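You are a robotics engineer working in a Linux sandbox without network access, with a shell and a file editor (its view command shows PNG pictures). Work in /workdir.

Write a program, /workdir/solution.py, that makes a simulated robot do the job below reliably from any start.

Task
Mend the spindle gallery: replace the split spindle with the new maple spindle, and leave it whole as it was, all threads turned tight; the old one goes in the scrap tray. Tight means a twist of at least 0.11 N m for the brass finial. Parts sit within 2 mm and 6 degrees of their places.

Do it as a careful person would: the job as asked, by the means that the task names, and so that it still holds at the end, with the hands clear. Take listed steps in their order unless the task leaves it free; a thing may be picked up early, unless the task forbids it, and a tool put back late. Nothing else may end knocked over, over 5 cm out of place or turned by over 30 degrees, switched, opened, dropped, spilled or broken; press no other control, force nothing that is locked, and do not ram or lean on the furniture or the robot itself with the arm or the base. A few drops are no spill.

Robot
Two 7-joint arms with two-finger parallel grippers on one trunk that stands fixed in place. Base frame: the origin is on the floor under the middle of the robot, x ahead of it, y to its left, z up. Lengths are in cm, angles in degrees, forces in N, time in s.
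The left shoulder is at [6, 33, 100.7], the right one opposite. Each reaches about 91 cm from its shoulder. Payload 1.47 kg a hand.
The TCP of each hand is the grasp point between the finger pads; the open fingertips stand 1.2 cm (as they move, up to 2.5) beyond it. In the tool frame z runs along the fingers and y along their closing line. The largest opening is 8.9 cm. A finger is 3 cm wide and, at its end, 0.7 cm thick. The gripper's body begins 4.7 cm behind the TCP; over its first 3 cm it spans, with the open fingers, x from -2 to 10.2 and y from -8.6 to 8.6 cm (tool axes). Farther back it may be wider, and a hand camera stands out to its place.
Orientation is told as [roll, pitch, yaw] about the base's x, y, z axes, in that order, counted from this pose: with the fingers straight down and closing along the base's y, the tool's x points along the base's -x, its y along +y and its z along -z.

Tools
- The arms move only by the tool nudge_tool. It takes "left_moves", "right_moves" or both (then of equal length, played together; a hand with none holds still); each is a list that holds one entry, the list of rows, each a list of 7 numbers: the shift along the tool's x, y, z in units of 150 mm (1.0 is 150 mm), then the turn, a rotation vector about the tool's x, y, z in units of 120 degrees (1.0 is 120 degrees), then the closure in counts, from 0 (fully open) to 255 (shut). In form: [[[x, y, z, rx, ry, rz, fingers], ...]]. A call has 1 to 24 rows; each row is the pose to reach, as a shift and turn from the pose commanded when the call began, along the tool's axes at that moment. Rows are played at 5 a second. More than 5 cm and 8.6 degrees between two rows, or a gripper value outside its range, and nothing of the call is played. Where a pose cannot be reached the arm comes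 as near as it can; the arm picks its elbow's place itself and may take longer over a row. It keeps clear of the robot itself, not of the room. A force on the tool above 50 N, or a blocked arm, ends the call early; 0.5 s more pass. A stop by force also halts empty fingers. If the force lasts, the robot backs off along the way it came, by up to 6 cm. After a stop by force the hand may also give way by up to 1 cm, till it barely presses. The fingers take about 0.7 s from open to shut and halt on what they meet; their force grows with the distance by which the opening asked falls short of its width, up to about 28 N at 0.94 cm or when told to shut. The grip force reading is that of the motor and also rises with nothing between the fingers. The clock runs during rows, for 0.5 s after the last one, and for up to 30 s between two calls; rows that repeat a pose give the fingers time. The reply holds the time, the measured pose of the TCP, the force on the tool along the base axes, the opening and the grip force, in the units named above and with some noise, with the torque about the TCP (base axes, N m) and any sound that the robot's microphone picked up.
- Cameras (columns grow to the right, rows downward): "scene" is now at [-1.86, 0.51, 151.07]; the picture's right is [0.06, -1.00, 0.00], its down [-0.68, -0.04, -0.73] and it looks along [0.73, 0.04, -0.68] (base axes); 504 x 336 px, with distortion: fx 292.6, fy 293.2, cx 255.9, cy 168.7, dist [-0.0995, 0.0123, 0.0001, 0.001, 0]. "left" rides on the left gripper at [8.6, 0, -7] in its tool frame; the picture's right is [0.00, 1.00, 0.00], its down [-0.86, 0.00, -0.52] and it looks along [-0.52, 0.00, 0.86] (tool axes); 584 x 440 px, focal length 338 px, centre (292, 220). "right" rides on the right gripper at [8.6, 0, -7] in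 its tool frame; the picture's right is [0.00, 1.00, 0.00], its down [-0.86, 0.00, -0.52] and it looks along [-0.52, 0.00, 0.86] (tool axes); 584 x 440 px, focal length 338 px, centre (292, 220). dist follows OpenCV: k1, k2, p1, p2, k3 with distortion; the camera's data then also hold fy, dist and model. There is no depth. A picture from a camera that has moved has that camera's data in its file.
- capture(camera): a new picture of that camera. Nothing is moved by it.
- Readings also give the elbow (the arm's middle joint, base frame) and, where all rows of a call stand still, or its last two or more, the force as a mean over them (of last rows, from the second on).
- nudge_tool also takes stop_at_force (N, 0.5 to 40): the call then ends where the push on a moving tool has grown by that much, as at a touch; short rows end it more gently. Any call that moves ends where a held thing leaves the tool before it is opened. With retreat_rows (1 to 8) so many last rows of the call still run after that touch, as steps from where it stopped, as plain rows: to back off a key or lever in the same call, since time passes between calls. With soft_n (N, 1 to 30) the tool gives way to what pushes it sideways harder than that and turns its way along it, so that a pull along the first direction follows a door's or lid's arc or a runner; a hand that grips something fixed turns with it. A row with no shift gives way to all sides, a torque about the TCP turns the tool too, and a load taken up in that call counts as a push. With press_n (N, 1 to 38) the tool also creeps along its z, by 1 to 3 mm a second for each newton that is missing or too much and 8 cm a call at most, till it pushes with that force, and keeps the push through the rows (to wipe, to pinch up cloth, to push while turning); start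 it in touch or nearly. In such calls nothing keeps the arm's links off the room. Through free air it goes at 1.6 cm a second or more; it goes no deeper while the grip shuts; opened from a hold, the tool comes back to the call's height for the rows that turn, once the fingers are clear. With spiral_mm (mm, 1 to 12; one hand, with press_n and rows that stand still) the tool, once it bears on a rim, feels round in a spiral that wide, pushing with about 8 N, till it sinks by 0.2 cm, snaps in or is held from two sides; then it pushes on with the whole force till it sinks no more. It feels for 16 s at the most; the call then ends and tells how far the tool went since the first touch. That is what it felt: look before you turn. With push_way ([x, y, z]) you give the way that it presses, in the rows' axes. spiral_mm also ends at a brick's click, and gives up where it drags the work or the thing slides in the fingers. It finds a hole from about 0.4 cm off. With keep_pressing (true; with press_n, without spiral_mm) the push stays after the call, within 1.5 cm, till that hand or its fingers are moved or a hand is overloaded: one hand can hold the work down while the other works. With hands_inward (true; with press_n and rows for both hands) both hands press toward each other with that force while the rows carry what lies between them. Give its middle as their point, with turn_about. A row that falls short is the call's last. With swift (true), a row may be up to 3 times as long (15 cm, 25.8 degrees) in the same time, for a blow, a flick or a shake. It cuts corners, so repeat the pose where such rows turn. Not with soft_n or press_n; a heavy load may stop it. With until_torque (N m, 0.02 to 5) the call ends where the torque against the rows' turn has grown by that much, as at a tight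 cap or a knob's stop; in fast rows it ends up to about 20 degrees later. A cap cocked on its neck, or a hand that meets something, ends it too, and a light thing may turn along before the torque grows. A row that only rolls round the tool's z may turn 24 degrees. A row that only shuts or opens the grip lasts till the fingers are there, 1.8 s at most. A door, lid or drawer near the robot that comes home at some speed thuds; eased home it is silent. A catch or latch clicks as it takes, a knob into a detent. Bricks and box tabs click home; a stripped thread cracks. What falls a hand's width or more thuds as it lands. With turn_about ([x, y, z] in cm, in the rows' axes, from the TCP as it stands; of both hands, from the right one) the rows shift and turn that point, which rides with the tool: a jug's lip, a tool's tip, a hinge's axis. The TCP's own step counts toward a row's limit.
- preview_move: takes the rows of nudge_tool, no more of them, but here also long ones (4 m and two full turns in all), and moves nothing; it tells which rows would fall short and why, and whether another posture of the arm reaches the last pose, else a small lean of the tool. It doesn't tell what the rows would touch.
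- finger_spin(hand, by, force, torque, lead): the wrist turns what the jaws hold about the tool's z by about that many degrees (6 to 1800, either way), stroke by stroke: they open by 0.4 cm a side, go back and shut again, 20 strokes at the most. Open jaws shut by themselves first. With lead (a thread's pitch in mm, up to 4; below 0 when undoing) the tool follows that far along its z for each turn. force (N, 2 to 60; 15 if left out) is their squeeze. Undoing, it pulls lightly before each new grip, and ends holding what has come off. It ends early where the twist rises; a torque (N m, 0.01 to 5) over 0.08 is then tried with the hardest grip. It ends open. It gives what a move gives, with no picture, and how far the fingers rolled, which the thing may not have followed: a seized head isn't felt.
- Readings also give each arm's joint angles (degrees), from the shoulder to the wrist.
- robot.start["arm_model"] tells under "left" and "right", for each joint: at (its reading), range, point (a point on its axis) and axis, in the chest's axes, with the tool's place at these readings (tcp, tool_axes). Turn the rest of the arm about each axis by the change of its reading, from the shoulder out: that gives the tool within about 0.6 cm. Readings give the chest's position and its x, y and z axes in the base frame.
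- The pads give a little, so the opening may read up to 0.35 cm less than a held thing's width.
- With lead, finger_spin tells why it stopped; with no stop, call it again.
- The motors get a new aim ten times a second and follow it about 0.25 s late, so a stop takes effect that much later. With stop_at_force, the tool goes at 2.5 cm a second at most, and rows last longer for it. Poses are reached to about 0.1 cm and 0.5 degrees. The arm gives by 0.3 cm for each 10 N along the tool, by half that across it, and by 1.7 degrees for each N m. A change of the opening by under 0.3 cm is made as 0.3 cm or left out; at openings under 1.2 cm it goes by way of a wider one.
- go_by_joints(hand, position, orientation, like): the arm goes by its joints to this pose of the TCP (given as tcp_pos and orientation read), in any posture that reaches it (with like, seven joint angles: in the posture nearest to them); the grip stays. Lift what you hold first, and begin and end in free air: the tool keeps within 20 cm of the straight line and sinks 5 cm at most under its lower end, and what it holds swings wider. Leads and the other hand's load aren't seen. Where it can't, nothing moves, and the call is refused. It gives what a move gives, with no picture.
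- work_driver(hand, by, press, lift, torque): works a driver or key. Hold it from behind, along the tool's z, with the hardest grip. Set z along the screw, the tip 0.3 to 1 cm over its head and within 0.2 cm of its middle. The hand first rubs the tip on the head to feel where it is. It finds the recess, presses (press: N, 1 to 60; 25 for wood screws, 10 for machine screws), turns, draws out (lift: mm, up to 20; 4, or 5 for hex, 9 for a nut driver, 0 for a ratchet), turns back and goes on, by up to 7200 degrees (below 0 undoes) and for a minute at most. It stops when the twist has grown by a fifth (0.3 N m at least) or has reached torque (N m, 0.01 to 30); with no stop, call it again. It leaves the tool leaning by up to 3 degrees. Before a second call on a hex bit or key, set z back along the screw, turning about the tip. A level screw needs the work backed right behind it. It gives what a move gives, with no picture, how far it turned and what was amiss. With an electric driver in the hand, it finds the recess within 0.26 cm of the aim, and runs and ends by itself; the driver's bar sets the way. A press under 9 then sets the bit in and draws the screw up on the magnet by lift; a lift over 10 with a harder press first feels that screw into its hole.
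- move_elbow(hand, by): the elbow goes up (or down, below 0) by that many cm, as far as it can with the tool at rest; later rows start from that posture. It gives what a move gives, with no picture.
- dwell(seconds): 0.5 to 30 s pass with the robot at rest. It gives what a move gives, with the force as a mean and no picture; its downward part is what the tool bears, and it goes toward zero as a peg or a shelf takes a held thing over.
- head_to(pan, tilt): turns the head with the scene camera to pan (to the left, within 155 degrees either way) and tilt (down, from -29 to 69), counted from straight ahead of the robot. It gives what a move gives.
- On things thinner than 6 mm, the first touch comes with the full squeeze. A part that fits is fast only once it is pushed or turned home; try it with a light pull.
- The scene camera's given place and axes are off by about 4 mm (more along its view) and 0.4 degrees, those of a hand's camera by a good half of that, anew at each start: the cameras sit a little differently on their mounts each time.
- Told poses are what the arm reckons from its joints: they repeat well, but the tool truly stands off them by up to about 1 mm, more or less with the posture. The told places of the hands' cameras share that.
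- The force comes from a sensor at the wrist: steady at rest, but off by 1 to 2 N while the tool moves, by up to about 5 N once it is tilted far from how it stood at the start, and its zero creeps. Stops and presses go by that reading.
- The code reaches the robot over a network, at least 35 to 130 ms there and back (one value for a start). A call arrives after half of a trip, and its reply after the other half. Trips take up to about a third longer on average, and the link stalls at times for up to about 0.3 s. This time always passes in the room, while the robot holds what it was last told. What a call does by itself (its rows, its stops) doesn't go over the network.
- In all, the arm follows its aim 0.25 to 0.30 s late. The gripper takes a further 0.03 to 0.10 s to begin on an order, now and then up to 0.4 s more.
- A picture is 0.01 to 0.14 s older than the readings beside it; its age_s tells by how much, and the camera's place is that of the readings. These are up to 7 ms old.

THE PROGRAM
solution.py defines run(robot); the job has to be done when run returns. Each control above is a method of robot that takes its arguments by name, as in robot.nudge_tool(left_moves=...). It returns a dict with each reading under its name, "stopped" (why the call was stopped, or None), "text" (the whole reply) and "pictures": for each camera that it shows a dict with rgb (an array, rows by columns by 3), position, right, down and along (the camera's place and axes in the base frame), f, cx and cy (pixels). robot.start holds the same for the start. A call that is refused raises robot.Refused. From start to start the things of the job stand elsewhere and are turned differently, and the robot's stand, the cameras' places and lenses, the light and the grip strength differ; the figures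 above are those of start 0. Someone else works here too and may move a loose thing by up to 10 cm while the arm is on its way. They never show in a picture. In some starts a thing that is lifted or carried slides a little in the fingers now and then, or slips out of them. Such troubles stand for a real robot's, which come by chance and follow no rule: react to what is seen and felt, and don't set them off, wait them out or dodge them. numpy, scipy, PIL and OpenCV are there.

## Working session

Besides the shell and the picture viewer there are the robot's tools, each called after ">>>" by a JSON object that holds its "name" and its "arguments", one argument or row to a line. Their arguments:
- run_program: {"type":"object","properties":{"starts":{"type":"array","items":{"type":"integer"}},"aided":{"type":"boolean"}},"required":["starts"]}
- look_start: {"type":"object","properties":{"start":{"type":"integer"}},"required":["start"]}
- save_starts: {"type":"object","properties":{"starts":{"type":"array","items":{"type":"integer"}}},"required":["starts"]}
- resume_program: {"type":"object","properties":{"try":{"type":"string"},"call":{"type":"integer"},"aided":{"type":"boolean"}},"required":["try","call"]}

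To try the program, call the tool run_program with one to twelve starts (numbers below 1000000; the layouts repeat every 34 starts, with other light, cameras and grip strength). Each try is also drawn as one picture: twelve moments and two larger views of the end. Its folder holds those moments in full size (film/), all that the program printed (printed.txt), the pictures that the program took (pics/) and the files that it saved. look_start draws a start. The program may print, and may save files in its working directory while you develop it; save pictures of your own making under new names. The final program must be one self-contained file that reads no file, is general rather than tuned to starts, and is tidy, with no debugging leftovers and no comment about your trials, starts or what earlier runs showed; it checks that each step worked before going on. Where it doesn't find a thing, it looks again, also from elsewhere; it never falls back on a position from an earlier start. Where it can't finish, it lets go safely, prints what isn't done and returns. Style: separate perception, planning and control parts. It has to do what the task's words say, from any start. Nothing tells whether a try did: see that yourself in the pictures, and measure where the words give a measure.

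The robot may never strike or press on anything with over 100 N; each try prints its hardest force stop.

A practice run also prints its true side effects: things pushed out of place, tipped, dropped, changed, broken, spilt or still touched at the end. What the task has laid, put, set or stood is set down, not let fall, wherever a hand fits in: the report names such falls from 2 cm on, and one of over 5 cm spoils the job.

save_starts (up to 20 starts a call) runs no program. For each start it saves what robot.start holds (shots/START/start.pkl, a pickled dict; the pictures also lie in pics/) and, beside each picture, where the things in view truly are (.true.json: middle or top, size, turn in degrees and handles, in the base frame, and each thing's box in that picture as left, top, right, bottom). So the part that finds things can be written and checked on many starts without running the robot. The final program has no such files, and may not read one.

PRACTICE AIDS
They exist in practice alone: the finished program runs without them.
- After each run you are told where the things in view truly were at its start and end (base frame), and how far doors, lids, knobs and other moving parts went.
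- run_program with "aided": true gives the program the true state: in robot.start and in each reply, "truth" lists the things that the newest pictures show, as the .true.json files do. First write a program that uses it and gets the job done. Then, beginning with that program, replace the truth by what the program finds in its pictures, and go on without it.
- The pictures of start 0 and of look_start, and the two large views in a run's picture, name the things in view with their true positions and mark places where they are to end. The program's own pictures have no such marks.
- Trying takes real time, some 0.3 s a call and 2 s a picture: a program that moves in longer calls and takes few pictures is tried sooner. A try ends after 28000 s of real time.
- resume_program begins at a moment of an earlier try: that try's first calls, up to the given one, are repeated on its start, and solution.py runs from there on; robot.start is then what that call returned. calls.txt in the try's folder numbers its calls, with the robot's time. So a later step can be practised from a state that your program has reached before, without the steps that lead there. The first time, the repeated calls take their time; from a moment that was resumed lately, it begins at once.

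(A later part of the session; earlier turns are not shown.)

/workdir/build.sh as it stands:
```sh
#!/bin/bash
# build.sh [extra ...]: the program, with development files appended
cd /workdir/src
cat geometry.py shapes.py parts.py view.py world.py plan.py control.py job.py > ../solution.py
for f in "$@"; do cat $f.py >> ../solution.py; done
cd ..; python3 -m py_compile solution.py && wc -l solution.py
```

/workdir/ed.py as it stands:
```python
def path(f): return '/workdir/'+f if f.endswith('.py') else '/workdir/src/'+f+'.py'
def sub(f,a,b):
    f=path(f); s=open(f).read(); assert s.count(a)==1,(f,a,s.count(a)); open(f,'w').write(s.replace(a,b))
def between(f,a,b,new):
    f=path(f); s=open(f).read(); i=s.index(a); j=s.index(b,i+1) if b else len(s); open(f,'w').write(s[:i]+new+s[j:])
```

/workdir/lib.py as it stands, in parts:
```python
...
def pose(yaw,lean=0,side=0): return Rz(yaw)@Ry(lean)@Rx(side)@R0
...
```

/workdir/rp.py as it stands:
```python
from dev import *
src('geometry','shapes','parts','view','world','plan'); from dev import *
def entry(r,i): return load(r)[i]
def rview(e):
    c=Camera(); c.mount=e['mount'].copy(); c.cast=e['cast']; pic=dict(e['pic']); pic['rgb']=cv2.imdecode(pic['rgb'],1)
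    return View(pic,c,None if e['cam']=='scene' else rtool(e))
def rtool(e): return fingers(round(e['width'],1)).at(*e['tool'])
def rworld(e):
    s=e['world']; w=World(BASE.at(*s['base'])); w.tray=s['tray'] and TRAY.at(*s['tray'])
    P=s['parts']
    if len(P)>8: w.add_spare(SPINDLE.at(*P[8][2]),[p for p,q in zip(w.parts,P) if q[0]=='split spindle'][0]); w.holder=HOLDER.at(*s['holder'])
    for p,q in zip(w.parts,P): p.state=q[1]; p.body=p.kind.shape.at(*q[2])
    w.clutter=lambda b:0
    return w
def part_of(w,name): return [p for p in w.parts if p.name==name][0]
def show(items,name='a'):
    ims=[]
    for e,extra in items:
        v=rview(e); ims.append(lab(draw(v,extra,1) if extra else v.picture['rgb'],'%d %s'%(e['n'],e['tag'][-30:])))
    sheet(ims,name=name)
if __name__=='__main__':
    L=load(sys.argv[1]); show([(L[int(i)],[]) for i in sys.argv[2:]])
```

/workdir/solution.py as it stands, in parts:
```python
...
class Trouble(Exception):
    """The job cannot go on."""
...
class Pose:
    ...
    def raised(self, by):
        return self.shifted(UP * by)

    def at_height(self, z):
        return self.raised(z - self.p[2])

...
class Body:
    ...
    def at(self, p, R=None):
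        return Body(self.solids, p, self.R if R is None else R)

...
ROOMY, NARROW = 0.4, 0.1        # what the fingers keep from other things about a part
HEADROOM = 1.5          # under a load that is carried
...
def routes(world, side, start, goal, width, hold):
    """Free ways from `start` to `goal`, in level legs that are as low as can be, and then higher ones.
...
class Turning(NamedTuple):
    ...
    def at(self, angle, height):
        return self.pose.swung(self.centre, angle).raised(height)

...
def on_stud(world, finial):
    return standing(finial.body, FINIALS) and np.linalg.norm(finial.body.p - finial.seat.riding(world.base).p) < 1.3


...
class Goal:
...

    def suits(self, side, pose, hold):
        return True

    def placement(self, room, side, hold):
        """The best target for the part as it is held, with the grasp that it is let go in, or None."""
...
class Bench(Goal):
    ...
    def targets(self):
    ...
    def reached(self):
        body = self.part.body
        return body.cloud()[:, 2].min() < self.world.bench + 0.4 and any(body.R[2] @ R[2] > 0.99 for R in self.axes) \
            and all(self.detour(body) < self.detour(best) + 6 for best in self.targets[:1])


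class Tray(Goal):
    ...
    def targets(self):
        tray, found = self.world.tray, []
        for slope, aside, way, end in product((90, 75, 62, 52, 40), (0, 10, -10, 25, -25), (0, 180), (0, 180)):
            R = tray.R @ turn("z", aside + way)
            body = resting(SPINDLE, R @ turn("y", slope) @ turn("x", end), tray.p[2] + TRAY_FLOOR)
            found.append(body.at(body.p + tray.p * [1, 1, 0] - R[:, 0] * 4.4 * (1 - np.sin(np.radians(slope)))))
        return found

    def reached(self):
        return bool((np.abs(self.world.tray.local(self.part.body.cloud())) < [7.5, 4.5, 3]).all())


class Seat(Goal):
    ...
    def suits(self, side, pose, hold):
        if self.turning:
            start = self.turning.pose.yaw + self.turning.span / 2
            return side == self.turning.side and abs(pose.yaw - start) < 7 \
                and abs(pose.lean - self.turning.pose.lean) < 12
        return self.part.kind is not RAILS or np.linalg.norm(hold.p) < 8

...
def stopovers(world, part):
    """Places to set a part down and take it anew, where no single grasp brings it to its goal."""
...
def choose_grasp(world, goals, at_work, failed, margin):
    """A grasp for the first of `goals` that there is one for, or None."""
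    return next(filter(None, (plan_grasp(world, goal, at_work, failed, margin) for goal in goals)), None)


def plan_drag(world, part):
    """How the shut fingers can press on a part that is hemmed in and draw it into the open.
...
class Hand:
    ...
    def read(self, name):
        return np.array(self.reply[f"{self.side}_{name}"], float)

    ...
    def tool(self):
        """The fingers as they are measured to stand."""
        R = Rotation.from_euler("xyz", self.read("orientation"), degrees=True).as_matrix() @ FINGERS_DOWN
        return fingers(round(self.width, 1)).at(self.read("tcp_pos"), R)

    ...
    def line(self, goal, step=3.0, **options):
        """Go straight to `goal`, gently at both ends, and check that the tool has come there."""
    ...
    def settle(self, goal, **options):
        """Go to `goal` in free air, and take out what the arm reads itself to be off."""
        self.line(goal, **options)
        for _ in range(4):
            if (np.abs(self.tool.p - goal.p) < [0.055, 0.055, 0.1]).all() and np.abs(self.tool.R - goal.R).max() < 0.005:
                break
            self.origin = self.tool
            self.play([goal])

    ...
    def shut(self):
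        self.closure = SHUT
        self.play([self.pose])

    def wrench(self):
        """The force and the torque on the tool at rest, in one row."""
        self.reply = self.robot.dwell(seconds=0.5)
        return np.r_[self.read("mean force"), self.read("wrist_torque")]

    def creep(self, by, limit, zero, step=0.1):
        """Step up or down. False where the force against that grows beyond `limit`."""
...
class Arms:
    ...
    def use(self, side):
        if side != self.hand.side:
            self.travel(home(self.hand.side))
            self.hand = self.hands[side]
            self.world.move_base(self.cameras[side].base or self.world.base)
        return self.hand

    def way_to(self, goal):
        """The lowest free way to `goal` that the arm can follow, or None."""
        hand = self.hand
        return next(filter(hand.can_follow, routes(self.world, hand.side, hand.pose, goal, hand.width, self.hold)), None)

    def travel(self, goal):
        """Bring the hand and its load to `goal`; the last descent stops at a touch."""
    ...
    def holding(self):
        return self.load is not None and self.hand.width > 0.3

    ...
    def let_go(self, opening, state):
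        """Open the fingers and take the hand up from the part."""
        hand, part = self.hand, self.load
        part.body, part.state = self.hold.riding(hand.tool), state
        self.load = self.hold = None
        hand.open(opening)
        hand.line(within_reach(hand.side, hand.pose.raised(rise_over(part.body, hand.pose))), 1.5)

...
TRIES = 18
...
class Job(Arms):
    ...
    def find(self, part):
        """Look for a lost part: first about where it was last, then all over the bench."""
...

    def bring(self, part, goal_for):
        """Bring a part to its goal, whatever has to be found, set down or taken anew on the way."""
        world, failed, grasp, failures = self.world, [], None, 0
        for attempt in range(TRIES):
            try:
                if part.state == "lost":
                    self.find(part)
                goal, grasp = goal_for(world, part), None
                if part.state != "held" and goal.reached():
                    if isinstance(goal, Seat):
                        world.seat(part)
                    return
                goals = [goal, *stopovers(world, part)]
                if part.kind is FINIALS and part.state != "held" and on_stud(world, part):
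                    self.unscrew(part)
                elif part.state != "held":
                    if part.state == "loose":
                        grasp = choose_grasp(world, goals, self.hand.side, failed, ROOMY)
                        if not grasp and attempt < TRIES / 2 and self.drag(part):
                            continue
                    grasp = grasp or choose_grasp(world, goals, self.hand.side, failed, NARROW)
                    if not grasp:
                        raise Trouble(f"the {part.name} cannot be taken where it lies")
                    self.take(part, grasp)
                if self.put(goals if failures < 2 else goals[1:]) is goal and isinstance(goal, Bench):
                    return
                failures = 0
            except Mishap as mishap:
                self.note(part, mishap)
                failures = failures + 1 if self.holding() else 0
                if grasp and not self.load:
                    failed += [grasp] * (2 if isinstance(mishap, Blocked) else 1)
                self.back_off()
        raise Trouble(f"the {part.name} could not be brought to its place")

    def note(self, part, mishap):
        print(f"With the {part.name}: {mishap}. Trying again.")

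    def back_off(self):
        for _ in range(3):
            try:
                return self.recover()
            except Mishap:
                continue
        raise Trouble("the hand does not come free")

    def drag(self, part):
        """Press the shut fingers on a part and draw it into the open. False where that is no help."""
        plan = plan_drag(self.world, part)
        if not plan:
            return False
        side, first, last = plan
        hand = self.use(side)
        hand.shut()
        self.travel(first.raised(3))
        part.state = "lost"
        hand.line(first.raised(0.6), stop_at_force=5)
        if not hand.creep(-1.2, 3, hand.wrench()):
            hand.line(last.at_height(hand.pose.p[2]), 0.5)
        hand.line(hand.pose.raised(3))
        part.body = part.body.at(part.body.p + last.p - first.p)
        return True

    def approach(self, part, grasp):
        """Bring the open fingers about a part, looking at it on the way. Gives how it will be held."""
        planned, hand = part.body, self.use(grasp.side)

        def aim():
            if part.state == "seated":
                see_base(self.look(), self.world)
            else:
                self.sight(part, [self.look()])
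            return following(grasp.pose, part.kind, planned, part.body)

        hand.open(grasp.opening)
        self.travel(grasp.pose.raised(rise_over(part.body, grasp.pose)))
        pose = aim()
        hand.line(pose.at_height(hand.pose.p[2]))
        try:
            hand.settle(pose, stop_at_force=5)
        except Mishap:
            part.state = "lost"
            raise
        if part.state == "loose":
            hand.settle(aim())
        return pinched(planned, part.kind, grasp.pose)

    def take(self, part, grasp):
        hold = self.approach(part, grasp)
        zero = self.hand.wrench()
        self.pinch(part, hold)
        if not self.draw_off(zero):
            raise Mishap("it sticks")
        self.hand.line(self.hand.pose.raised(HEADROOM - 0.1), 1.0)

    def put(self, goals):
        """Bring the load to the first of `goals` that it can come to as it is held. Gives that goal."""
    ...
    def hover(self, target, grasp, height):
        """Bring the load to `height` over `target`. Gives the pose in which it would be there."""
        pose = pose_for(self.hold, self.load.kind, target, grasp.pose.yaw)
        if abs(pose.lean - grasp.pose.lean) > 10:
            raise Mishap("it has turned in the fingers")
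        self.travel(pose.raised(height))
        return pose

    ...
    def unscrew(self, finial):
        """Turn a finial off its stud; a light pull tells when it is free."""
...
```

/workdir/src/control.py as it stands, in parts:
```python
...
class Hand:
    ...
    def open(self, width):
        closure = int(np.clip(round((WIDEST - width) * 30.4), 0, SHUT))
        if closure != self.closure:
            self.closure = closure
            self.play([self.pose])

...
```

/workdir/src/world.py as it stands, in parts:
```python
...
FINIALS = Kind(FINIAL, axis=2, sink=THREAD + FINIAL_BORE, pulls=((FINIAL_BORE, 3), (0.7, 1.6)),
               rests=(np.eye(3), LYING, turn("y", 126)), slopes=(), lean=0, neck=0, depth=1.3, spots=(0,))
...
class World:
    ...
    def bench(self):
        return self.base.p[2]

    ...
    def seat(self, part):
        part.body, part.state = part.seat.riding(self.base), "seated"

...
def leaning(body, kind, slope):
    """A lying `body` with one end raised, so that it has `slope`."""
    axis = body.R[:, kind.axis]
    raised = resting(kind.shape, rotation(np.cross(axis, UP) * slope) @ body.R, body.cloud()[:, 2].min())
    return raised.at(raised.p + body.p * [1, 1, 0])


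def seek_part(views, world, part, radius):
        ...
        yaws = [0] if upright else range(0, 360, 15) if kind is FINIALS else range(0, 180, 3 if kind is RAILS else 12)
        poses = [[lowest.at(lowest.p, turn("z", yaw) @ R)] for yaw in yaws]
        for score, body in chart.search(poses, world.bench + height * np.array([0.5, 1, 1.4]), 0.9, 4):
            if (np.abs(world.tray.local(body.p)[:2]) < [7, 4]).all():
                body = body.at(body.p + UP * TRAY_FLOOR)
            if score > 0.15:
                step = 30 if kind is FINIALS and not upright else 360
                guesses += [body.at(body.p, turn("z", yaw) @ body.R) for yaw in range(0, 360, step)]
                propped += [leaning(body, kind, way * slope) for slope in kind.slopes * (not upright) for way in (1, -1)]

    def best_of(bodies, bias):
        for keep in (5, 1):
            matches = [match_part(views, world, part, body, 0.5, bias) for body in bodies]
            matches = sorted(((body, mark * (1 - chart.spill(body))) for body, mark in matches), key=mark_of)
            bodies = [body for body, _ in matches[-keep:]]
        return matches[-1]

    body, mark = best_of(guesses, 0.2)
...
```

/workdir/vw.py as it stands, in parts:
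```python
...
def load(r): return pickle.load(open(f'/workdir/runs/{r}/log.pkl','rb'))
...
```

```bash
cd /workdir; for s in 226 229 232 233; do echo == $s; grep -hE "MISHAP|DRAG|UNFOLD|RECOVERED|BRING trial|None err|cpu|PREVIEW" runs/044_start$s/trace.txt | cut -c1-150; done; grep -A22 "BRING split spindle Tray" runs/044_start233/trace.txt | tail -14 | cut -c1-150;  grep -B8 -A6 "let go" runs/044_start233/trace.txt | grep -A14 "set_down \[6[12]" | cut -c1-150
```

```text
== 226
 259  374 BRING trial left finial
 304  421 MISHAP left finial the left finial is not where it was [47.92 10.07 86.89] y270 l57.7 6.91
 330  471 DRAG left finial [5.58 6.06 1.11] ('left', '[53.9  11.34 84.59] y180 l0.0', array([-4., -0.,  0.]))
 355  518 DRAG left finial [5.61 7.78 1.11] ('left', '[53.18 11.37 84.59] y180 l0.0', array([-4., -0.,  0.]))
 428  619 RECOVERED
 428  619 BRING trial split spindle
 493  715 DRAG split spindle [-4.91  5.65  0.65] ('left', '[53.35  0.97 83.63] y0 l0.0', array([-4., -0.,  0.]))
 517  774 DRAG split spindle [-4.86  6.67  0.63] ('left', '[53.33  1.01 83.61] y0 l0.0', array([-4., -0.,  0.]))
 601  915 RECOVERED
 601  915 BRING trial new spindle
 651  988 UNFOLD None
 676 1039 DRAG new spindle [-2.62  5.91  0.66] ('left', '[53.09  3.29 83.63] y-0 l0.0', array([-4.  ,  0.01,  0.  ]))
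 703 1094 DRAG new spindle [-2.59  6.88  0.65] ('left', '[53.12  3.32 83.63] y-0 l0.0', array([-4.  ,  0.01,  0.  ]))
 806 1237 RECOVERED
 809 1244 cpu 139
== 229
 316  506 BRING trial left finial
 383  583 DRAG left finial [1.56 6.16 1.11] ('left', '[59.89 12.54 84.71] y180 l0.0', array([-4.  , -0.02,  0.  ]))
 410  631 DRAG left finial [1.55 7.93 1.1 ] ('left', '[58.12 12.53 84.7 ] y180 l0.0', array([-4.  , -0.02,  0.  ]))
 489  734 RECOVERED
 489  734 BRING trial split spindle
 559  834 DRAG split spindle [5.6  5.65 0.64] ('left', '[58.41 16.57 83.74] y180 l0.0', array([-4.  , -0.02,  0.  ]))
 585  887 DRAG split spindle [5.65 6.63 0.64] ('left', '[58.42 16.61 83.73] y180 l0.0', array([-4.  , -0.02,  0.  ]))
 684 1061 RECOVERED
 684 1061 BRING trial new spindle
 752 1168 DRAG new spindle [-3.97  7.25  0.64] ('left', '[57.85  6.99 83.74] y0 l0.0', array([-4.  , -0.02,  0.  ]))
 845 1305 RECOVERED
 848 1311 cpu 123
== 232
 260  369 BRING trial left finial
 332  452 DRAG left finial [-3.1   5.98  1.1 ] ('right', '[54.05 -2.38 84.66] y181 l0.0', array([-4.  , -0.04,  0.  ]))
 362  510 DRAG left finial [-3.3   7.88  1.11] ('right', '[53.07 -2.28 84.58] y180 l0.0', array([-4.  , -0.01,  0.  ]))
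 439  620 RECOVERED
 439  620 BRING trial split spindle
 489  683 UNFOLD None
 514  733 DRAG split spindle [-4.43  6.96  0.65] ('right', '[53.16 -3.53 83.7 ] y360 l0.0', array([-4.  , -0.03,  0.  ]))
 598  875 RECOVERED
 598  875 BRING trial new spindle
 647  944 UNFOLD None
 672  994 DRAG new spindle [3.82 6.8  0.65] ('left', '[53.33  4.69 83.7 ] y180 l0.0', array([-4.  , -0.02,  0.  ]))
 769 1123 RECOVERED
 772 1129 cpu 108
== 233
 261  371 BRING trial left finial
 326  444 DRAG left finial [5.71 6.15 1.1 ] ('left', '[59.98 11.71 84.74] y180 l0.0', array([-4.  ,  0.01,  0.  ]))
 355  492 DRAG left finial [5.7  7.94 1.1 ] ('left', '[58.2  11.71 84.74] y180 l0.0', array([-4.  ,  0.01,  0.  ]))
 433  595 RECOVERED
 433  595 BRING trial split spindle
 504  695 DRAG split spindle [3.11 6.71 0.64] ('left', '[58.47  9.1  83.77] y180 l0.0', array([-4.  ,  0.01,  0.  ]))
 602  841 RECOVERED
 602  841 BRING trial new spindle
 676  952 DRAG new spindle [3.27 6.87 0.64] ('left', '[58.31  9.26 83.77] y180 l0.0', array([-4.  ,  0.01,  0.  ]))
 773 1083 RECOVERED
 776 1090 cpu 103
 527  748   pic 45 bring/find2/find/look_at
 530  750   pic 46 bring/find2/find/look_at
 530  750   seek split spindle 14 mark 0.83 [3.11 9.14 0.65] err [0.14 0.   0.05] tilt 90/90
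 530  750 TRUE (array([3.1, 9.3, 0.6]), 90, -180.0)
 530  750 grasp split spindle Tray ('left', '[56.04 12.3  82.7 ] y270 l0.0', np.float64(3.3))
 535  772   pic 47 bring/take/approach/aim
 535  772   match split spindle mark 0.80 moved [-0.04  0.07 -0.01] err [0.1  0.07 0.04] tilt 90/90
 541  777   pic 48 bring/take/approach/aim
 541  777   match split spindle mark 0.79 moved [ 0.02 -0.03 -0.01] err [0.12 0.04 0.03] tilt 90/90
 548  783   draw split spindle take True [-0.2 -0.3 -0.3 -0.4]
 550  784   pic 49 trial/bring/put/check_hold
 550  784   hold split spindle [-0.1 -0.1 -0. ] err [-0.03 -0.05  0.04] tilt 88/90
 550  784 set_down [ 61.4  -18.62  82.68] [ 63.46 -18.72  85.97] y180 l26.1
 558  797   pic 50 bring/put/set_down/check_hold
```

```bash
cd /workdir && cat > /tmp/tr.py <<'EOF'
import pickle,sys,numpy as np
for r in sys.argv[1:]:
    L=pickle.load(open('runs/%s/log.pkl'%r,'rb')); last=None; print('==',r)
    for i,e in enumerate(L):
        c=[t for t in e['truth'] if t['name']=='scrap tray' and 'centre' in t]
        if c:
            v=(tuple(np.round(c[0]['centre'],1)),c[0]['yaw'])
            if last is None or np.abs(np.array(v[0])-last[0]).max()>0.15: print(' ',i,e['n'],e['tag'][-40:],np.array(v[0]),v[1],'prev seen',last and seen, 'model', e['world'] and e['world']['tray'] and e['world']['tray'][0].round(2))
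            last=v; seen=(i,e['n'])
EOF
python3 /tmp/tr.py 044_start233 044_start226 043_start229 043_start232 040_start212 040_start213 040_start214; awk '$1>=550 && $1<=604' runs/044_start233/trace.txt | cut -c1-150
```

```text
== 044_start233
  0 5 survey/spot_gallery/views [ 62.  -18.5  81.2] -90.0 prev seen None model None
  51 599 bring/find2/find/look_at [ 62.  -19.5  81.2] -90.0 prev seen (50, 558) model [ 61.91 -18.62  80.01]
== 044_start226
  0 5 survey/spot_gallery/views [ 57.  -18.5  81.2] -90.0 prev seen None model None
  55 598 bring/find2/find/look_at [ 57.1 -18.2  81.2] -88.0 prev seen (54, 575) model [ 56.85 -18.53  79.85]
== 043_start229
  2 13 <module>/survey/study [ 62.  -13.5  81.2] -90.0 prev seen None model None
  79 862 bring/find2/find/look_at [ 62.  -14.2  81.2] -91.0 prev seen (78, 839) model [ 62.   -13.38  79.94]
== 043_start232
  0 5 survey/spot_gallery/views [ 57.  -23.5  81.2] -90.0 prev seen None model None
  87 819 bring/find2/find/look_at [ 57.1 -24.1  81.2] -93.0 prev seen (86, 797) model [ 56.98 -23.6   79.9 ]
== 040_start212
  0 5 survey/spot_gallery/views [ 62.  -18.5  81.2] -90.0 prev seen None model None
== 040_start213
  2 13 <module>/survey/study [ 67.  -13.5  81.2] -90.0 prev seen None model None
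== 040_start214
  0 5 survey/spot_gallery/views [ 62.  -28.5  81.2] -90.0 prev seen None model None
 550  784   pic 49 trial/bring/put/check_hold
 550  784   hold split spindle [-0.1 -0.1 -0. ] err [-0.03 -0.05  0.04] tilt 88/90
 550  784 set_down [ 61.4  -18.62  82.68] [ 63.46 -18.72  85.97] y180 l26.1
 558  797   pic 50 bring/put/set_down/check_hold
 558  797   hold split spindle [ 0.09 -0.09  0.02] err [0.03 0.09 0.05] tilt 61/64
 592  830   let go [ 61.43 -18.52  80.01] lost
 599  839   pic 51 bring/find2/find/look_at
 602  841   pic 52 bring/find2/find/look_at
 602  841   seek split spindle 14 mark 0.85 [-25.71   3.9    1.03] err [ 0.04 -0.02 -0.06] tilt 90/90
 602  841 TRUE (array([-25.7,   3.9,   1.1]), 90, 91.0)
 602  841 RECOVERED
 602  841 BRING trial new spindle
 602  841 BRING new spindle <lambda> loose
 602  841 grasp new spindle Bench ('left', '[62.12 29.47 87.65] y270 l0.0', np.float64(3.3))
```

```bash
cd /workdir && ./build.sh && awk 'length>120 {print FILENAME": "FNR": "length}' src/{geometry,shapes,parts,view,world,plan,control,job}.py; python3 -m pyflakes solution.py 2>&1 | head; python3 - <<'EOF'
import ast,re,collections
s=open('/workdir/solution.py').read(); t=ast.parse(s)
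names=[]
for n in ast.walk(t):
    if isinstance(n,(ast.FunctionDef,ast.ClassDef)): names.append(n.name)
for n in t.body:
    if isinstance(n,ast.Assign):
        for x in ast.walk(n.targets[0]):
            if isinstance(x,ast.Name): names.append(x.id)
for n in set(names):
    if len(re.findall(r'\b%s\b'%n,s))<2 and not n.startswith('__'): print('unused',n)
for n in ast.walk(t):
    if isinstance(n,ast.FunctionDef):
        used={x.id for x in ast.walk(n) if isinstance(x,ast.Name) and isinstance(x.ctx,ast.Load)}
        for a in n.args.args:
            if a.arg not in used and a.arg!='self': print('arg',n.name,a.arg)
        for x in ast.walk(n):
            if isinstance(x,ast.Name) and isinstance(x.ctx,ast.Store) and x.id not in used and x.id!='_': print('var',n.name,x.id)
attrs=collections.Counter(x.attr for x in ast.walk(t) if isinstance(x,ast.Attribute) and isinstance(x.ctx,ast.Load))
print({x.attr for x in ast.walk(t) if isinstance(x,ast.Attribute) and isinstance(x.ctx,ast.Store) and not attrs[x.attr]})
EOF
```

```text
1859 solution.py
src/world.py: 253: 121
src/control.py: 85: 121
src/control.py: 169: 121
python3.13: No module named pyflakes
arg suits side
arg suits pose
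arg suits hold
var set_down hand
set()
```

```bash
cd /workdir && sed -n 253p src/world.py; cat > /tmp/e.py <<'EOF'
from ed import *
sub('world', '''                propped += [leaning(body, kind, way * slope) for slope in kind.slopes * (not upright) for way in (1, -1)]
''', '''                if not upright:
                    propped += [leaning(body, kind, way * slope) for slope in kind.slopes for way in (1, -1)]
''')
sub('control', '''            if (np.abs(self.tool.p - goal.p) < [0.055, 0.055, 0.1]).all() and np.abs(self.tool.R - goal.R).max() < 0.005:
                break
            self.origin = self.tool
''', '''            tool = self.tool
            if (np.abs(tool.p - goal.p) < [0.055, 0.055, 0.1]).all() and np.abs(tool.R - goal.R).max() < 0.005:
                break
            self.origin = tool
''')
sub('control', '''        return next(filter(hand.can_follow, routes(self.world, hand.side, hand.pose, goal, hand.width, self.hold)), None)
''', '''        ways = routes(self.world, hand.side, hand.pose, goal, hand.width, self.hold)
        return next(filter(hand.can_follow, ways), None)
''')
sub('job', '''        hand, part = self.hand, self.load
        self.hover(target, grasp, HEADROOM + 0.5)''', '''        part = self.load
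        self.hover(target, grasp, HEADROOM + 0.5)''')
sub('plan', '''    def suits(self, side, pose, hold):
        return True
''', '''    def suits(self, side, pose, hold):
        """Whether that hand may set the part down here from `pose`, holding it as `hold`."""
        return True
''')
between('job', '    def bring(self, part, goal_for):', '    def note(self, part, mishap):', '''    def bring(self, part, goal_for):
        """Bring a part to its goal, whatever has to be found, set down or taken anew on the way."""
        world, failed, failures = self.world, [], 0
        for attempt in range(TRIES):
            try:
                if part.state == "lost":
                    self.find(part)
                goal = goal_for(world, part)
                goals = [goal, *stopovers(world, part)]
                if part.state != "held":
                    if goal.reached():
                        if isinstance(goal, Seat):
                            world.seat(part)
                        return
                    self.fetch(part, goals, failed, may_drag=attempt < TRIES / 2)
                if self.load and self.put(goals if failures < 2 else goals[1:]) is goal and isinstance(goal, Bench):
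                    return
                failures = 0
            except Mishap as mishap:
                self.note(part, mishap)
                failures = failures + 1 if self.holding() else 0
                self.back_off()
        raise Trouble(f"the {part.name} could not be brought to its place")

    def fetch(self, part, goals, failed, may_drag):
        """Get a part into a hand, or only into the open if it is hemmed in. A grasp that fails is added to `failed`."""
        world, grasp = self.world, None
        if part.kind is FINIALS and on_stud(world, part):
            return self.unscrew(part)
        if part.state == "loose":
            grasp = choose_grasp(world, goals, self.hand.side, failed, ROOMY)
            way_out = may_drag and not grasp and plan_drag(world, part)
            if way_out:
                return self.drag(part, *way_out)
        grasp = grasp or choose_grasp(world, goals, self.hand.side, failed, NARROW)
        if not grasp:
            raise Trouble(f"the {part.name} cannot be taken where it lies")
        try:
            self.take(part, grasp)
        except Mishap as mishap:
            failed += [grasp] * (2 if isinstance(mishap, Blocked) else 1)
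            raise

''')
between('job', '    def drag(self, part):', '    def approach(self, part, grasp):', '''    def drag(self, part, side, first, last):
        """Press the shut fingers on a part and draw it along the bench."""
        hand = self.use(side)
        hand.shut()
        self.travel(first.raised(3))
        part.state = "lost"
        hand.line(first.raised(0.6), stop_at_force=5)
        if not hand.creep(-1.2, 3, hand.wrench()):
            hand.line(last.at_height(hand.pose.p[2]), 0.5)
        hand.line(hand.pose.raised(3))
        part.body = part.body.at(part.body.p + last.p - first.p)

''')
EOF
PYTHONPATH=. python3 /tmp/e.py; ./build.sh && awk 'length>120 {print FILENAME": "FNR": "length}' solution.py; ./build.sh log
```

```text
                propped += [leaning(body, kind, way * slope) for slope in kind.slopes * (not upright) for way in (1, -1)]
1866 solution.py
1967 solution.py
```

>>> {"name": "run_program", "arguments": {
  "starts": [238,239,240,241,242,243,244,245,246,247,248,249],
  "aided": true
}}

```text
start 238: the program ran to its end; ended at 1332 s after 901 calls; force stops 0; side effects: none; picture: runs/045_start238/film.png
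truly, at the start (base frame, cm): maple spindle middle [70.0, 19.5, 86.1], turned -90.0 degrees; new maple spindle middle [67.0, 34.5, 85.1], turned -90.0 degrees; maple spindle middle [70.0, 11.0, 86.1], turned -90.0 degrees; maple spindle middle [70.0, 6.7, 86.1], turned -90.0 degrees; maple spindle middle [70.0, 2.5, 86.1], turned -90.0 degrees; gallery rail middle [70.0, 11.0, 90.3], turned -90.0 degrees; brass finial middle [70.0, 23.8, 92.7], turned -90.0 degrees; brass finial middle [70.0, -1.8, 92.7], turned -90.0 degrees; split spindle middle [70.0, 15.2, 86.1], turned -90.0 degrees; scrap tray top [67.0, -13.5, 80.4], turned -90.0 degrees
truly, at the end (base frame, cm): maple spindle middle [70.0, 19.5, 86.1], turned -90.0 degrees; new maple spindle middle [70.0, 15.3, 86.1], turned -90.0 degrees; maple spindle middle [70.0, 11.0, 86.1], turned -90.0 degrees; maple spindle middle [70.0, 6.8, 86.1], turned -91.0 degrees; maple spindle middle [70.0, 2.5, 86.1], turned -92.0 degrees; gallery rail middle [70.0, 11.0, 90.3], turned -90.0 degrees; brass finial middle [70.0, 23.8, 92.7], turned -141.0 degrees; brass finial middle [70.0, -1.8, 92.7], turned -120.0 degrees; split spindle middle [67.4, -14.3, 81.1], turned 91.0 degrees; scrap tray top [67.0, -13.5, 80.4], turned -90.0 degrees
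With the left finial: the left finial is not where it was. Trying again.
The gallery is mended, its finials are tight and the split spindle lies in the tray.

start 239: the program ran to its end; ended at 118 s after 66 calls; force stops 0; side effects: none; picture: runs/045_start239/film.png
truly, at the start (base frame, cm): maple spindle middle [65.0, 4.5, 86.1], turned -90.0 degrees; new maple spindle middle [62.0, 19.5, 85.1], turned -90.0 degrees; maple spindle middle [65.0, -4.0, 86.1], turned -90.0 degrees; maple spindle middle [65.0, -8.3, 86.1], turned -90.0 degrees; maple spindle middle [65.0, -12.5, 86.1], turned -90.0 degrees; gallery rail middle [65.0, -4.0, 90.3], turned -90.0 degrees; brass finial middle [65.0, 8.8, 92.7], turned -90.0 degrees; brass finial middle [65.0, -16.8, 92.7], turned -90.0 degrees; split spindle middle [65.0, 0.2, 86.1], turned -90.0 degrees; scrap tray top [62.0, -28.5, 80.4], turned -90.0 degrees; gallery base middle [65.0, -4.0, 86.3], turned -90.0 degrees
truly, at the end (base frame, cm): maple spindle middle [65.0, 4.5, 86.1], turned -90.0 degrees; new maple spindle middle [62.0, 19.5, 85.1], turned -90.0 degrees; maple spindle middle [65.0, -4.0, 86.1], turned -90.0 degrees; maple spindle middle [65.0, -8.3, 86.1], turned -90.0 degrees; maple spindle middle [65.0, -12.5, 86.1], turned -90.0 degrees; gallery rail middle [65.0, -4.0, 90.3], turned -90.0 degrees; brass finial middle [65.0, 8.8, 92.7], turned -90.0 degrees; brass finial middle [65.0, -16.8, 92.7], turned -90.0 degrees; split spindle middle [65.0, 0.2, 86.1], turned -90.0 degrees; scrap tray top [62.0, -28.5, 80.4], turned -90.0 degrees; scrap tray middle [62.0, -28.5, 81.2], turned -90.0 degrees; lid middle [80.5, -30.5, 99.3], turned -110.0 degrees;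 end rail middle [60.5, 78.5, 87.4], turned 90.0 degrees
Stopped: the tray, the new spindle or the split one is not to be seen. Not done: find the gallery, the new spindle and the tray; take off the finials and the rail; lay the split spindle in the tray; set in the new spindle; put the rail back; screw both finials on tight; check the whole.

start 240: the program ran to its end; ended at 1064 s after 780 calls; force stops 0; side effects: none; picture: runs/045_start240/film.png
truly, at the start (base frame, cm): maple spindle middle [55.0, 19.5, 86.1], turned -90.0 degrees; new maple spindle middle [52.0, 34.5, 85.1], turned -90.0 degrees; maple spindle middle [55.0, 11.0, 86.1], turned -90.0 degrees; maple spindle middle [55.0, 6.7, 86.1], turned -90.0 degrees; maple spindle middle [55.0, 2.5, 86.1], turned -90.0 degrees; gallery rail middle [55.0, 11.0, 90.3], turned -90.0 degrees; brass finial middle [55.0, 23.8, 92.7], turned -90.0 degrees; brass finial middle [55.0, -1.8, 92.7], turned -90.0 degrees; split spindle middle [55.0, 15.2, 86.1], turned -90.0 degrees; scrap tray top [52.0, -13.5, 80.4], turned -90.0 degrees; scrap tray middle [52.0, -13.5, 81.2], turned -90.0 degrees; gallery base middle [55.0, 11.0, 86.3], turned -90.0 degrees; lid middle [70.5, -15.5, 99.3], turned -110.0 degrees; honey dye bottle middle [70.5, -15.5, 89.9], turned -110.0 degrees; sanding block middle [68.5, 21.0, 81.5], turned -82.0 degrees
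truly, at the end (base frame, cm): maple spindle middle [55.1, 19.4, 86.1], turned -91.0 degrees; new maple spindle middle [55.1, 15.1, 86.1], turned -91.0 degrees; maple spindle middle [55.1, 10.9, 86.1], turned -90.0 degrees; maple spindle middle [55.1, 6.7, 86.1], turned -90.0 degrees; maple spindle middle [55.1, 2.4, 86.1], turned -90.0 degrees; gallery rail middle [55.2, 10.9, 90.3], turned -90.0 degrees; brass finial middle [55.1, 23.7, 92.7], turned -120.0 degrees; brass finial middle [55.1, -1.9, 92.7], turned -121.0 degrees; split spindle middle [52.2, -13.8, 81.1], turned 89.0 degrees; scrap tray top [52.0, -13.5, 80.4], turned -90.0 degrees; lid middle [70.5, -15.5, 99.3], turned -110.0 degrees; scrap tray middle [52.0, -13.5, 81.2], turned -90.0 degrees; dyed maple slat middle [71.0, 65.5, 82.8], turned -90.0 degrees
The gallery is mended, its finials are tight and the split spindle lies in the tray.

start 241: the program ran to its end; ended at 1053 s after 790 calls; force stops 0; side effects: none; picture: runs/045_start241/film.png
truly, at the start (base frame, cm): maple spindle middle [65.0, 9.5, 86.1], turned -90.0 degrees; new maple spindle middle [62.0, 24.5, 85.1], turned -90.0 degrees; maple spindle middle [65.0, 1.0, 86.1], turned -90.0 degrees; maple spindle middle [65.0, -3.3, 86.1], turned -90.0 degrees; maple spindle middle [65.0, -7.5, 86.1], turned -90.0 degrees; gallery rail middle [65.0, 1.0, 90.3], turned -90.0 degrees; brass finial middle [65.0, 13.8, 92.7], turned -90.0 degrees; brass finial middle [65.0, -11.8, 92.7], turned -90.0 degrees; split spindle middle [65.0, 5.2, 86.1], turned -90.0 degrees; scrap tray top [62.0, -23.5, 80.4], turned -90.0 degrees; scrap tray middle [62.0, -23.5, 81.2], turned -90.0 degrees
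truly, at the end (base frame, cm): maple spindle middle [64.9, 9.4, 86.1], turned -90.0 degrees; new maple spindle middle [64.9, 5.2, 86.1], turned -90.0 degrees; maple spindle middle [64.9, 0.9, 86.1], turned -90.0 degrees; maple spindle middle [64.9, -3.3, 86.1], turned -90.0 degrees; maple spindle middle [64.9, -7.6, 86.1], turned -90.0 degrees; gallery rail middle [64.9, 0.9, 90.3], turned -90.0 degrees; brass finial middle [65.0, 13.7, 92.7], turned -118.0 degrees; brass finial middle [64.9, -11.9, 92.7], turned -118.0 degrees; split spindle middle [61.8, -23.2, 81.1], turned -90.0 degrees; scrap tray top [62.0, -23.5, 80.4], turned -90.0 degrees; scrap tray middle [62.0, -23.5, 81.2], turned -90.0 degrees; lid middle [80.5, -25.5, 99.3], turned -110.0 degrees
The gallery is mended, its finials are tight and the split spindle lies in the tray.

start 242: the program ran to its end; ended at 1349 s after 884 calls; force stops 0; side effects: none; picture: runs/045_start242/film.png
truly, at the start (base frame, cm): maple spindle middle [65.0, 19.5, 86.1], turned -90.0 degrees; new maple spindle middle [62.0, 34.5, 85.1], turned -90.0 degrees; maple spindle middle [65.0, 11.0, 86.1], turned -90.0 degrees; maple spindle middle [65.0, 6.7, 86.1], turned -90.0 degrees; maple spindle middle [65.0, 2.5, 86.1], turned -90.0 degrees; gallery rail middle [65.0, 11.0, 90.3], turned -90.0 degrees; brass finial middle [65.0, 23.8, 92.7], turned -90.0 degrees; brass finial middle [65.0, -1.8, 92.7], turned -90.0 degrees; split spindle middle [65.0, 15.2, 86.1], turned -90.0 degrees; scrap tray top [62.0, -13.5, 80.4], turned -90.0 degrees; scrap tray middle [62.0, -13.5, 81.2], turned -90.0 degrees; gallery base middle [65.0, 11.0, 86.3], turned -90.0 degrees
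truly, at the end (base frame, cm): maple spindle middle [64.9, 19.4, 86.1], turned -90.0 degrees; new maple spindle middle [64.9, 15.2, 86.1], turned -105.0 degrees; maple spindle middle [65.0, 10.9, 86.1], turned -90.0 degrees; maple spindle middle [65.0, 6.7, 86.1], turned -89.0 degrees; maple spindle middle [65.0, 2.4, 86.1], turned -89.0 degrees; gallery rail middle [65.0, 11.0, 90.3], turned -90.0 degrees; brass finial middle [64.9, 23.7, 92.7], turned -120.0 degrees; brass finial middle [65.0, -1.9, 92.7], turned -4.0 degrees; split spindle middle [62.0, -13.8, 81.1], turned 91.0 degrees; scrap tray top [62.0, -13.5, 80.4], turned -90.0 degrees
The gallery is mended, its finials are tight and the split spindle lies in the tray.

start 243: the program ran to its end; ended at 1304 s after 893 calls; force stops 0; side effects: none; picture: runs/045_start243/film.png
truly, at the start (base frame, cm): maple spindle middle [70.0, 24.5, 86.1], turned -90.0 degrees; new maple spindle middle [67.0, 39.5, 85.1], turned -90.0 degrees; maple spindle middle [70.0, 16.0, 86.1], turned -90.0 degrees; maple spindle middle [70.0, 11.8, 86.1], turned -90.0 degrees; maple spindle middle [70.0, 7.5, 86.1], turned -90.0 degrees; gallery rail middle [70.0, 16.0, 90.3], turned -90.0 degrees; brass finial middle [70.0, 28.8, 92.7], turned -90.0 degrees; brass finial middle [70.0, 3.2, 92.7], turned -90.0 degrees; split spindle middle [70.0, 20.3, 86.1], turned -90.0 degrees; scrap tray top [67.0, -8.5, 80.4], turned -90.0 degrees
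truly, at the end (base frame, cm): maple spindle middle [69.9, 24.4, 86.1], turned -89.0 degrees; new maple spindle middle [69.9, 20.1, 86.1], turned -90.0 degrees; maple spindle middle [69.9, 15.9, 86.1], turned -90.0 degrees; maple spindle middle [69.9, 11.7, 86.1], turned -89.0 degrees; maple spindle middle [69.9, 7.4, 86.1], turned -90.0 degrees; gallery rail middle [69.9, 16.0, 90.3], turned -90.0 degrees; brass finial middle [69.9, 28.7, 92.7], turned -106.0 degrees; brass finial middle [69.9, 3.1, 92.7], turned -33.0 degrees; split spindle middle [67.2, -7.9, 81.1], turned -91.0 degrees; scrap tray top [67.0, -8.5, 80.4], turned -90.0 degrees
The gallery is mended, its finials are tight and the split spindle lies in the tray.

start 244: the program ran to its end; ended at 1107 s after 799 calls; force stops 0; side effects: none; picture: runs/045_start244/film.png
truly, at the start (base frame, cm): maple spindle middle [60.0, 14.5, 86.1], turned -90.0 degrees; new maple spindle middle [57.0, 29.5, 85.1], turned -90.0 degrees; maple spindle middle [60.0, 6.0, 86.1], turned -90.0 degrees; maple spindle middle [60.0, 1.7, 86.1], turned -90.0 degrees; maple spindle middle [60.0, -2.5, 86.1], turned -90.0 degrees; gallery rail middle [60.0, 6.0, 90.3], turned -90.0 degrees; brass finial middle [60.0, 18.8, 92.7], turned -90.0 degrees; brass finial middle [60.0, -6.8, 92.7], turned -90.0 degrees; split spindle middle [60.0, 10.2, 86.1], turned -90.0 degrees; scrap tray top [57.0, -18.5, 80.4], turned -90.0 degrees; scrap tray middle [57.0, -18.5, 81.2], turned -90.0 degrees; gallery base middle [60.0, 6.0, 86.3], turned -90.0 degrees
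truly, at the end (base frame, cm): maple spindle middle [60.1, 14.4, 86.1], turned -90.0 degrees; new maple spindle middle [60.1, 10.1, 86.1], turned -90.0 degrees; maple spindle middle [60.1, 5.9, 86.1], turned -90.0 degrees; maple spindle middle [60.1, 1.6, 86.1], turned -90.0 degrees; maple spindle middle [60.1, -2.6, 86.1], turned -90.0 degrees; gallery rail middle [60.1, 5.8, 90.3], turned -90.0 degrees; brass finial middle [60.1, 18.7, 92.7], turned -118.0 degrees; brass finial middle [60.0, -6.9, 92.7], turned -116.0 degrees; split spindle middle [57.2, -18.5, 81.1], turned -91.0 degrees; scrap tray top [57.0, -18.5, 80.4], turned -90.0 degrees; scrap tray middle [57.0, -18.5, 81.2], turned -90.0 degrees; lid middle [75.5, -20.5, 99.3], turned -110.0 degrees
The gallery is mended, its finials are tight and the split spindle lies in the tray.

start 245: the program ran to its end; ended at 1097 s after 799 calls; force stops 0; side effects: none; picture: runs/045_start245/film.png
truly, at the start (base frame, cm): maple spindle middle [60.0, 9.5, 86.1], turned -90.0 degrees; new maple spindle middle [57.0, 24.5, 85.1], turned -90.0 degrees; maple spindle middle [60.0, 1.0, 86.1], turned -90.0 degrees; maple spindle middle [60.0, -3.3, 86.1], turned -90.0 degrees; maple spindle middle [60.0, -7.5, 86.1], turned -90.0 degrees; gallery rail middle [60.0, 1.0, 90.3], turned -90.0 degrees; brass finial middle [60.0, 13.8, 92.7], turned -90.0 degrees; brass finial middle [60.0, -11.8, 92.7], turned -90.0 degrees; split spindle middle [60.0, 5.2, 86.1], turned -90.0 degrees; scrap tray top [57.0, -23.5, 80.4], turned -90.0 degrees; scrap tray middle [57.0, -23.5, 81.2], turned -90.0 degrees; gallery base middle [60.0, 1.0, 86.3], turned -90.0 degrees; lid middle [75.5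, -25.5, 99.3], turned -110.0 degrees
truly, at the end (base frame, cm): maple spindle middle [60.0, 9.4, 86.1], turned -90.0 degrees; new maple spindle middle [60.0, 5.1, 86.1], turned -91.0 degrees; maple spindle middle [60.0, 0.9, 86.1], turned -90.0 degrees; maple spindle middle [60.0, -3.4, 86.1], turned -90.0 degrees; maple spindle middle [60.0, -7.6, 86.1], turned -90.0 degrees; gallery rail middle [60.0, 0.9, 90.3], turned -90.0 degrees; brass finial middle [60.1, 13.7, 92.7], turned -121.0 degrees; brass finial middle [60.0, -11.9, 92.7], turned -136.0 degrees; split spindle middle [57.5, -23.5, 81.1], turned 90.0 degrees; scrap tray top [57.0, -23.5, 80.4], turned -90.0 degrees; scrap tray middle [57.0, -23.5, 81.2], turned -90.0 degrees; lid middle [75.5, -25.5, 99.3], turned -110.0 degrees; honey dye bottle middle [75.5, -25.5, 89.9], turned -110.0 degrees
The gallery is mended, its finials are tight and the split spindle lies in the tray.

start 246: the program ran to its end; ended at 1106 s after 802 calls; force stops 0; side effects: none; picture: runs/045_start246/film.png
truly, at the start (base frame, cm): maple spindle middle [65.0, 14.5, 86.1], turned -90.0 degrees; new maple spindle middle [62.0, 29.5, 85.1], turned -90.0 degrees; maple spindle middle [65.0, 6.0, 86.1], turned -90.0 degrees; maple spindle middle [65.0, 1.7, 86.1], turned -90.0 degrees; maple spindle middle [65.0, -2.5, 86.1], turned -90.0 degrees; gallery rail middle [65.0, 6.0, 90.3], turned -90.0 degrees; brass finial middle [65.0, 18.8, 92.7], turned -90.0 degrees; brass finial middle [65.0, -6.8, 92.7], turned -90.0 degrees; split spindle middle [65.0, 10.2, 86.1], turned -90.0 degrees; scrap tray top [62.0, -18.5, 80.4], turned -90.0 degrees; scrap tray middle [62.0, -18.5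, 81.2], turned -90.0 degrees; gallery base middle [65.0, 6.0, 86.3], turned -90.0 degrees
truly, at the end (base frame, cm): maple spindle middle [65.1, 14.5, 86.1], turned -90.0 degrees; new maple spindle middle [65.1, 10.3, 86.1], turned -90.0 degrees; maple spindle middle [65.0, 6.1, 86.1], turned -90.0 degrees; maple spindle middle [65.0, 1.8, 86.1], turned -90.0 degrees; maple spindle middle [65.0, -2.4, 86.1], turned -89.0 degrees; gallery rail middle [65.1, 6.1, 90.3], turned -90.0 degrees; brass finial middle [65.1, 18.9, 92.7], turned -118.0 degrees; brass finial middle [65.0, -6.7, 92.7], turned -120.0 degrees; split spindle middle [62.2, -17.3, 81.0], turned -91.0 degrees; scrap tray top [62.0, -18.5, 80.4], turned -90.0 degrees; scrap tray middle [62.0, -18.5, 81.2], turned -90.0 degrees
With the right finial: the right finial is not where it was. Trying again.
The gallery is mended, its finials are tight and the split spindle lies in the tray.

start 247: the program ran to its end; ended at 1379 s after 930 calls; force stops 0; side effects: none; picture: runs/045_start247/film.png
truly, at the start (base frame, cm): maple spindle middle [70.0, 19.5, 86.1], turned -90.0 degrees; new maple spindle middle [67.0, 34.5, 85.1], turned -90.0 degrees; maple spindle middle [70.0, 11.0, 86.1], turned -90.0 degrees; maple spindle middle [70.0, 6.7, 86.1], turned -90.0 degrees; maple spindle middle [70.0, 2.5, 86.1], turned -90.0 degrees; gallery rail middle [70.0, 11.0, 90.3], turned -90.0 degrees; brass finial middle [70.0, 23.8, 92.7], turned -90.0 degrees; brass finial middle [70.0, -1.8, 92.7], turned -90.0 degrees; split spindle middle [70.0, 15.2, 86.1], turned -90.0 degrees; scrap tray top [67.0, -13.5, 80.4], turned -90.0 degrees
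truly, at the end (base frame, cm): maple spindle middle [69.9, 19.4, 86.1], turned -90.0 degrees; new maple spindle middle [69.9, 15.2, 86.1], turned -91.0 degrees; maple spindle middle [69.9, 10.9, 86.1], turned -91.0 degrees; maple spindle middle [69.9, 6.7, 86.1], turned -91.0 degrees; maple spindle middle [69.9, 2.4, 86.1], turned -90.0 degrees; gallery rail middle [70.0, 10.9, 90.3], turned -90.0 degrees; brass finial middle [69.9, 23.7, 92.7], turned -118.0 degrees; brass finial middle [69.9, -1.9, 92.7], turned -119.0 degrees; split spindle middle [67.1, -12.5, 81.0], turned -91.0 degrees; scrap tray top [67.0, -13.5, 80.4], turned -90.0 degrees
With the rail: stopped in row 20 (left hand): the held thing left the tool. Trying again.
The gallery is mended, its finials are tight and the split spindle lies in the tray.

start 248: the program ran to its end; ended at 1066 s after 783 calls; force stops 0; side effects: none; picture: runs/045_start248/film.png
truly, at the start (base frame, cm): maple spindle middle [65.0, 4.5, 86.1], turned -90.0 degrees; new maple spindle middle [62.0, 19.5, 85.1], turned -90.0 degrees; maple spindle middle [65.0, -4.0, 86.1], turned -90.0 degrees; maple spindle middle [65.0, -8.3, 86.1], turned -90.0 degrees; maple spindle middle [65.0, -12.5, 86.1], turned -90.0 degrees; gallery rail middle [65.0, -4.0, 90.3], turned -90.0 degrees; brass finial middle [65.0, 8.8, 92.7], turned -90.0 degrees; brass finial middle [65.0, -16.8, 92.7], turned -90.0 degrees; split spindle middle [65.0, 0.2, 86.1], turned -90.0 degrees; scrap tray top [62.0, -28.5, 80.4], turned -90.0 degrees; gallery base middle [65.0, -4.0, 86.3], turned -90.0 degrees; scrap tray middle [62.0, -28.5, 81.2], turned -90.0 degrees
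truly, at the end (base frame, cm): maple spindle middle [65.1, 4.5, 86.1], turned -91.0 degrees; new maple spindle middle [65.1, 0.3, 86.1], turned -91.0 degrees; maple spindle middle [65.0, -4.0, 86.1], turned -90.0 degrees; maple spindle middle [65.0, -8.2, 86.1], turned -90.0 degrees; maple spindle middle [65.0, -12.5, 86.1], turned -89.0 degrees; gallery rail middle [65.1, -4.0, 90.3], turned -90.0 degrees; brass finial middle [65.1, 8.8, 92.7], turned -120.0 degrees; brass finial middle [64.9, -16.8, 92.7], turned -127.0 degrees; split spindle middle [62.3, -28.2, 81.1], turned 89.0 degrees; scrap tray top [62.0, -28.5, 80.4], turned -90.0 degrees; scrap tray middle [62.0, -28.5, 81.2], turned -90.0 degrees; lid middle [80.5, -30.5, 99.3], turned -110.0 degrees; end rail middle [60.5, 78.5, 87.4], turned 90.0 degrees
The gallery is mended, its finials are tight and the split spindle lies in the tray.

start 249: the program ran to its end; ended at 1167 s after 873 calls; force stops 0; side effects: none; picture: runs/045_start249/film.png
truly, at the start (base frame, cm): maple spindle middle [55.0, 19.5, 86.1], turned -90.0 degrees; new maple spindle middle [52.0, 34.5, 85.1], turned -90.0 degrees; maple spindle middle [55.0, 11.0, 86.1], turned -90.0 degrees; maple spindle middle [55.0, 6.8, 86.1], turned -90.0 degrees; maple spindle middle [55.0, 2.5, 86.1], turned -90.0 degrees; gallery rail middle [55.0, 11.0, 90.3], turned -90.0 degrees; brass finial middle [55.0, 23.8, 92.7], turned -90.0 degrees; brass finial middle [55.0, -1.8, 92.7], turned -90.0 degrees; split spindle middle [55.0, 15.3, 86.1], turned -90.0 degrees; scrap tray top [52.0, -13.5, 80.4], turned -90.0 degrees; gallery base middle [55.0, 11.0, 86.3], turned -90.0 degrees; lid middle [70.5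, -15.5, 99.3], turned -110.0 degrees; scrap tray middle [52.0, -13.5, 81.2], turned -90.0 degrees; sanding block middle [68.5, 21.0, 81.5], turned -82.0 degrees; honey dye bottle middle [70.5, -15.5, 89.9], turned -110.0 degrees
truly, at the end (base frame, cm): maple spindle middle [55.1, 19.6, 86.1], turned -90.0 degrees; new maple spindle middle [55.0, 15.3, 86.1], turned -91.0 degrees; maple spindle middle [55.0, 11.1, 86.1], turned -91.0 degrees; maple spindle middle [55.0, 6.8, 86.1], turned -91.0 degrees; maple spindle middle [55.0, 2.6, 86.1], turned -90.0 degrees; gallery rail middle [55.0, 11.1, 90.3], turned -90.0 degrees; brass finial middle [55.1, 23.9, 92.7], turned -124.0 degrees; brass finial middle [54.9, -1.7, 92.7], turned 154.0 degrees; split spindle middle [52.5, -13.8, 81.1], turned 91.0 degrees; scrap tray top [52.0, -13.5, 80.4], turned -90.0 degrees; lid middle [70.5, -15.5, 99.3], turned -110.0 degrees; scrap tray middle [52.0, -13.5, 81.2], turned -90.0 degrees; dyed maple slat middle [71.0, 65.5, 82.8], turned -90.0 degrees
With the left finial: stopped in row 1 (left hand): the held thing left the tool. Trying again.
With the right finial: the right finial is not where it was. Trying again.
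The gallery is mended, its finials are tight and the split spindle lies in the tray.
```

```bash
cd /workdir && cat runs/045_start239/trace.txt | cut -c1-160 | head -40; python3 rp.py 045_start239 1 5 6 10 11 12
```

```text
   5    9   pic 0 survey/spot_gallery/views
   9   15   pic 1 survey/study/look_at
  13   21   pic 2 <module>/survey/study
  16   24   pic 3 <module>/survey/study
  19   28   pic 4 <module>/survey/study
  19   28   cal True [ 0.12  0.08 -0.19  0.24 -0.19  0.19] [65.14 -3.62 79.98] 89.58
  23   36   pic 5 <module>/survey/look_at
  30   43   pic 6 survey/study/look_at
  34   49   pic 7 <module>/survey/study
  37   52   pic 8 <module>/survey/study
  40   56   pic 9 <module>/survey/study
  40   56   cal True [ 0.01  0.14  0.19  0.25  0.16 -0.03] [64.92 -4.03 79.93] 90.15
  44   67   pic 10 <module>/survey/look_at
  47   73   pic 11 <module>/survey/look_at
  50   81   pic 12 <module>/survey/look_at
  53   89   pic 13 <module>/survey/look_at
  56   96   pic 14 <module>/survey/look_at
  63  109   pic 15 <module>/survey/look_at
  66  118 cpu 34
```

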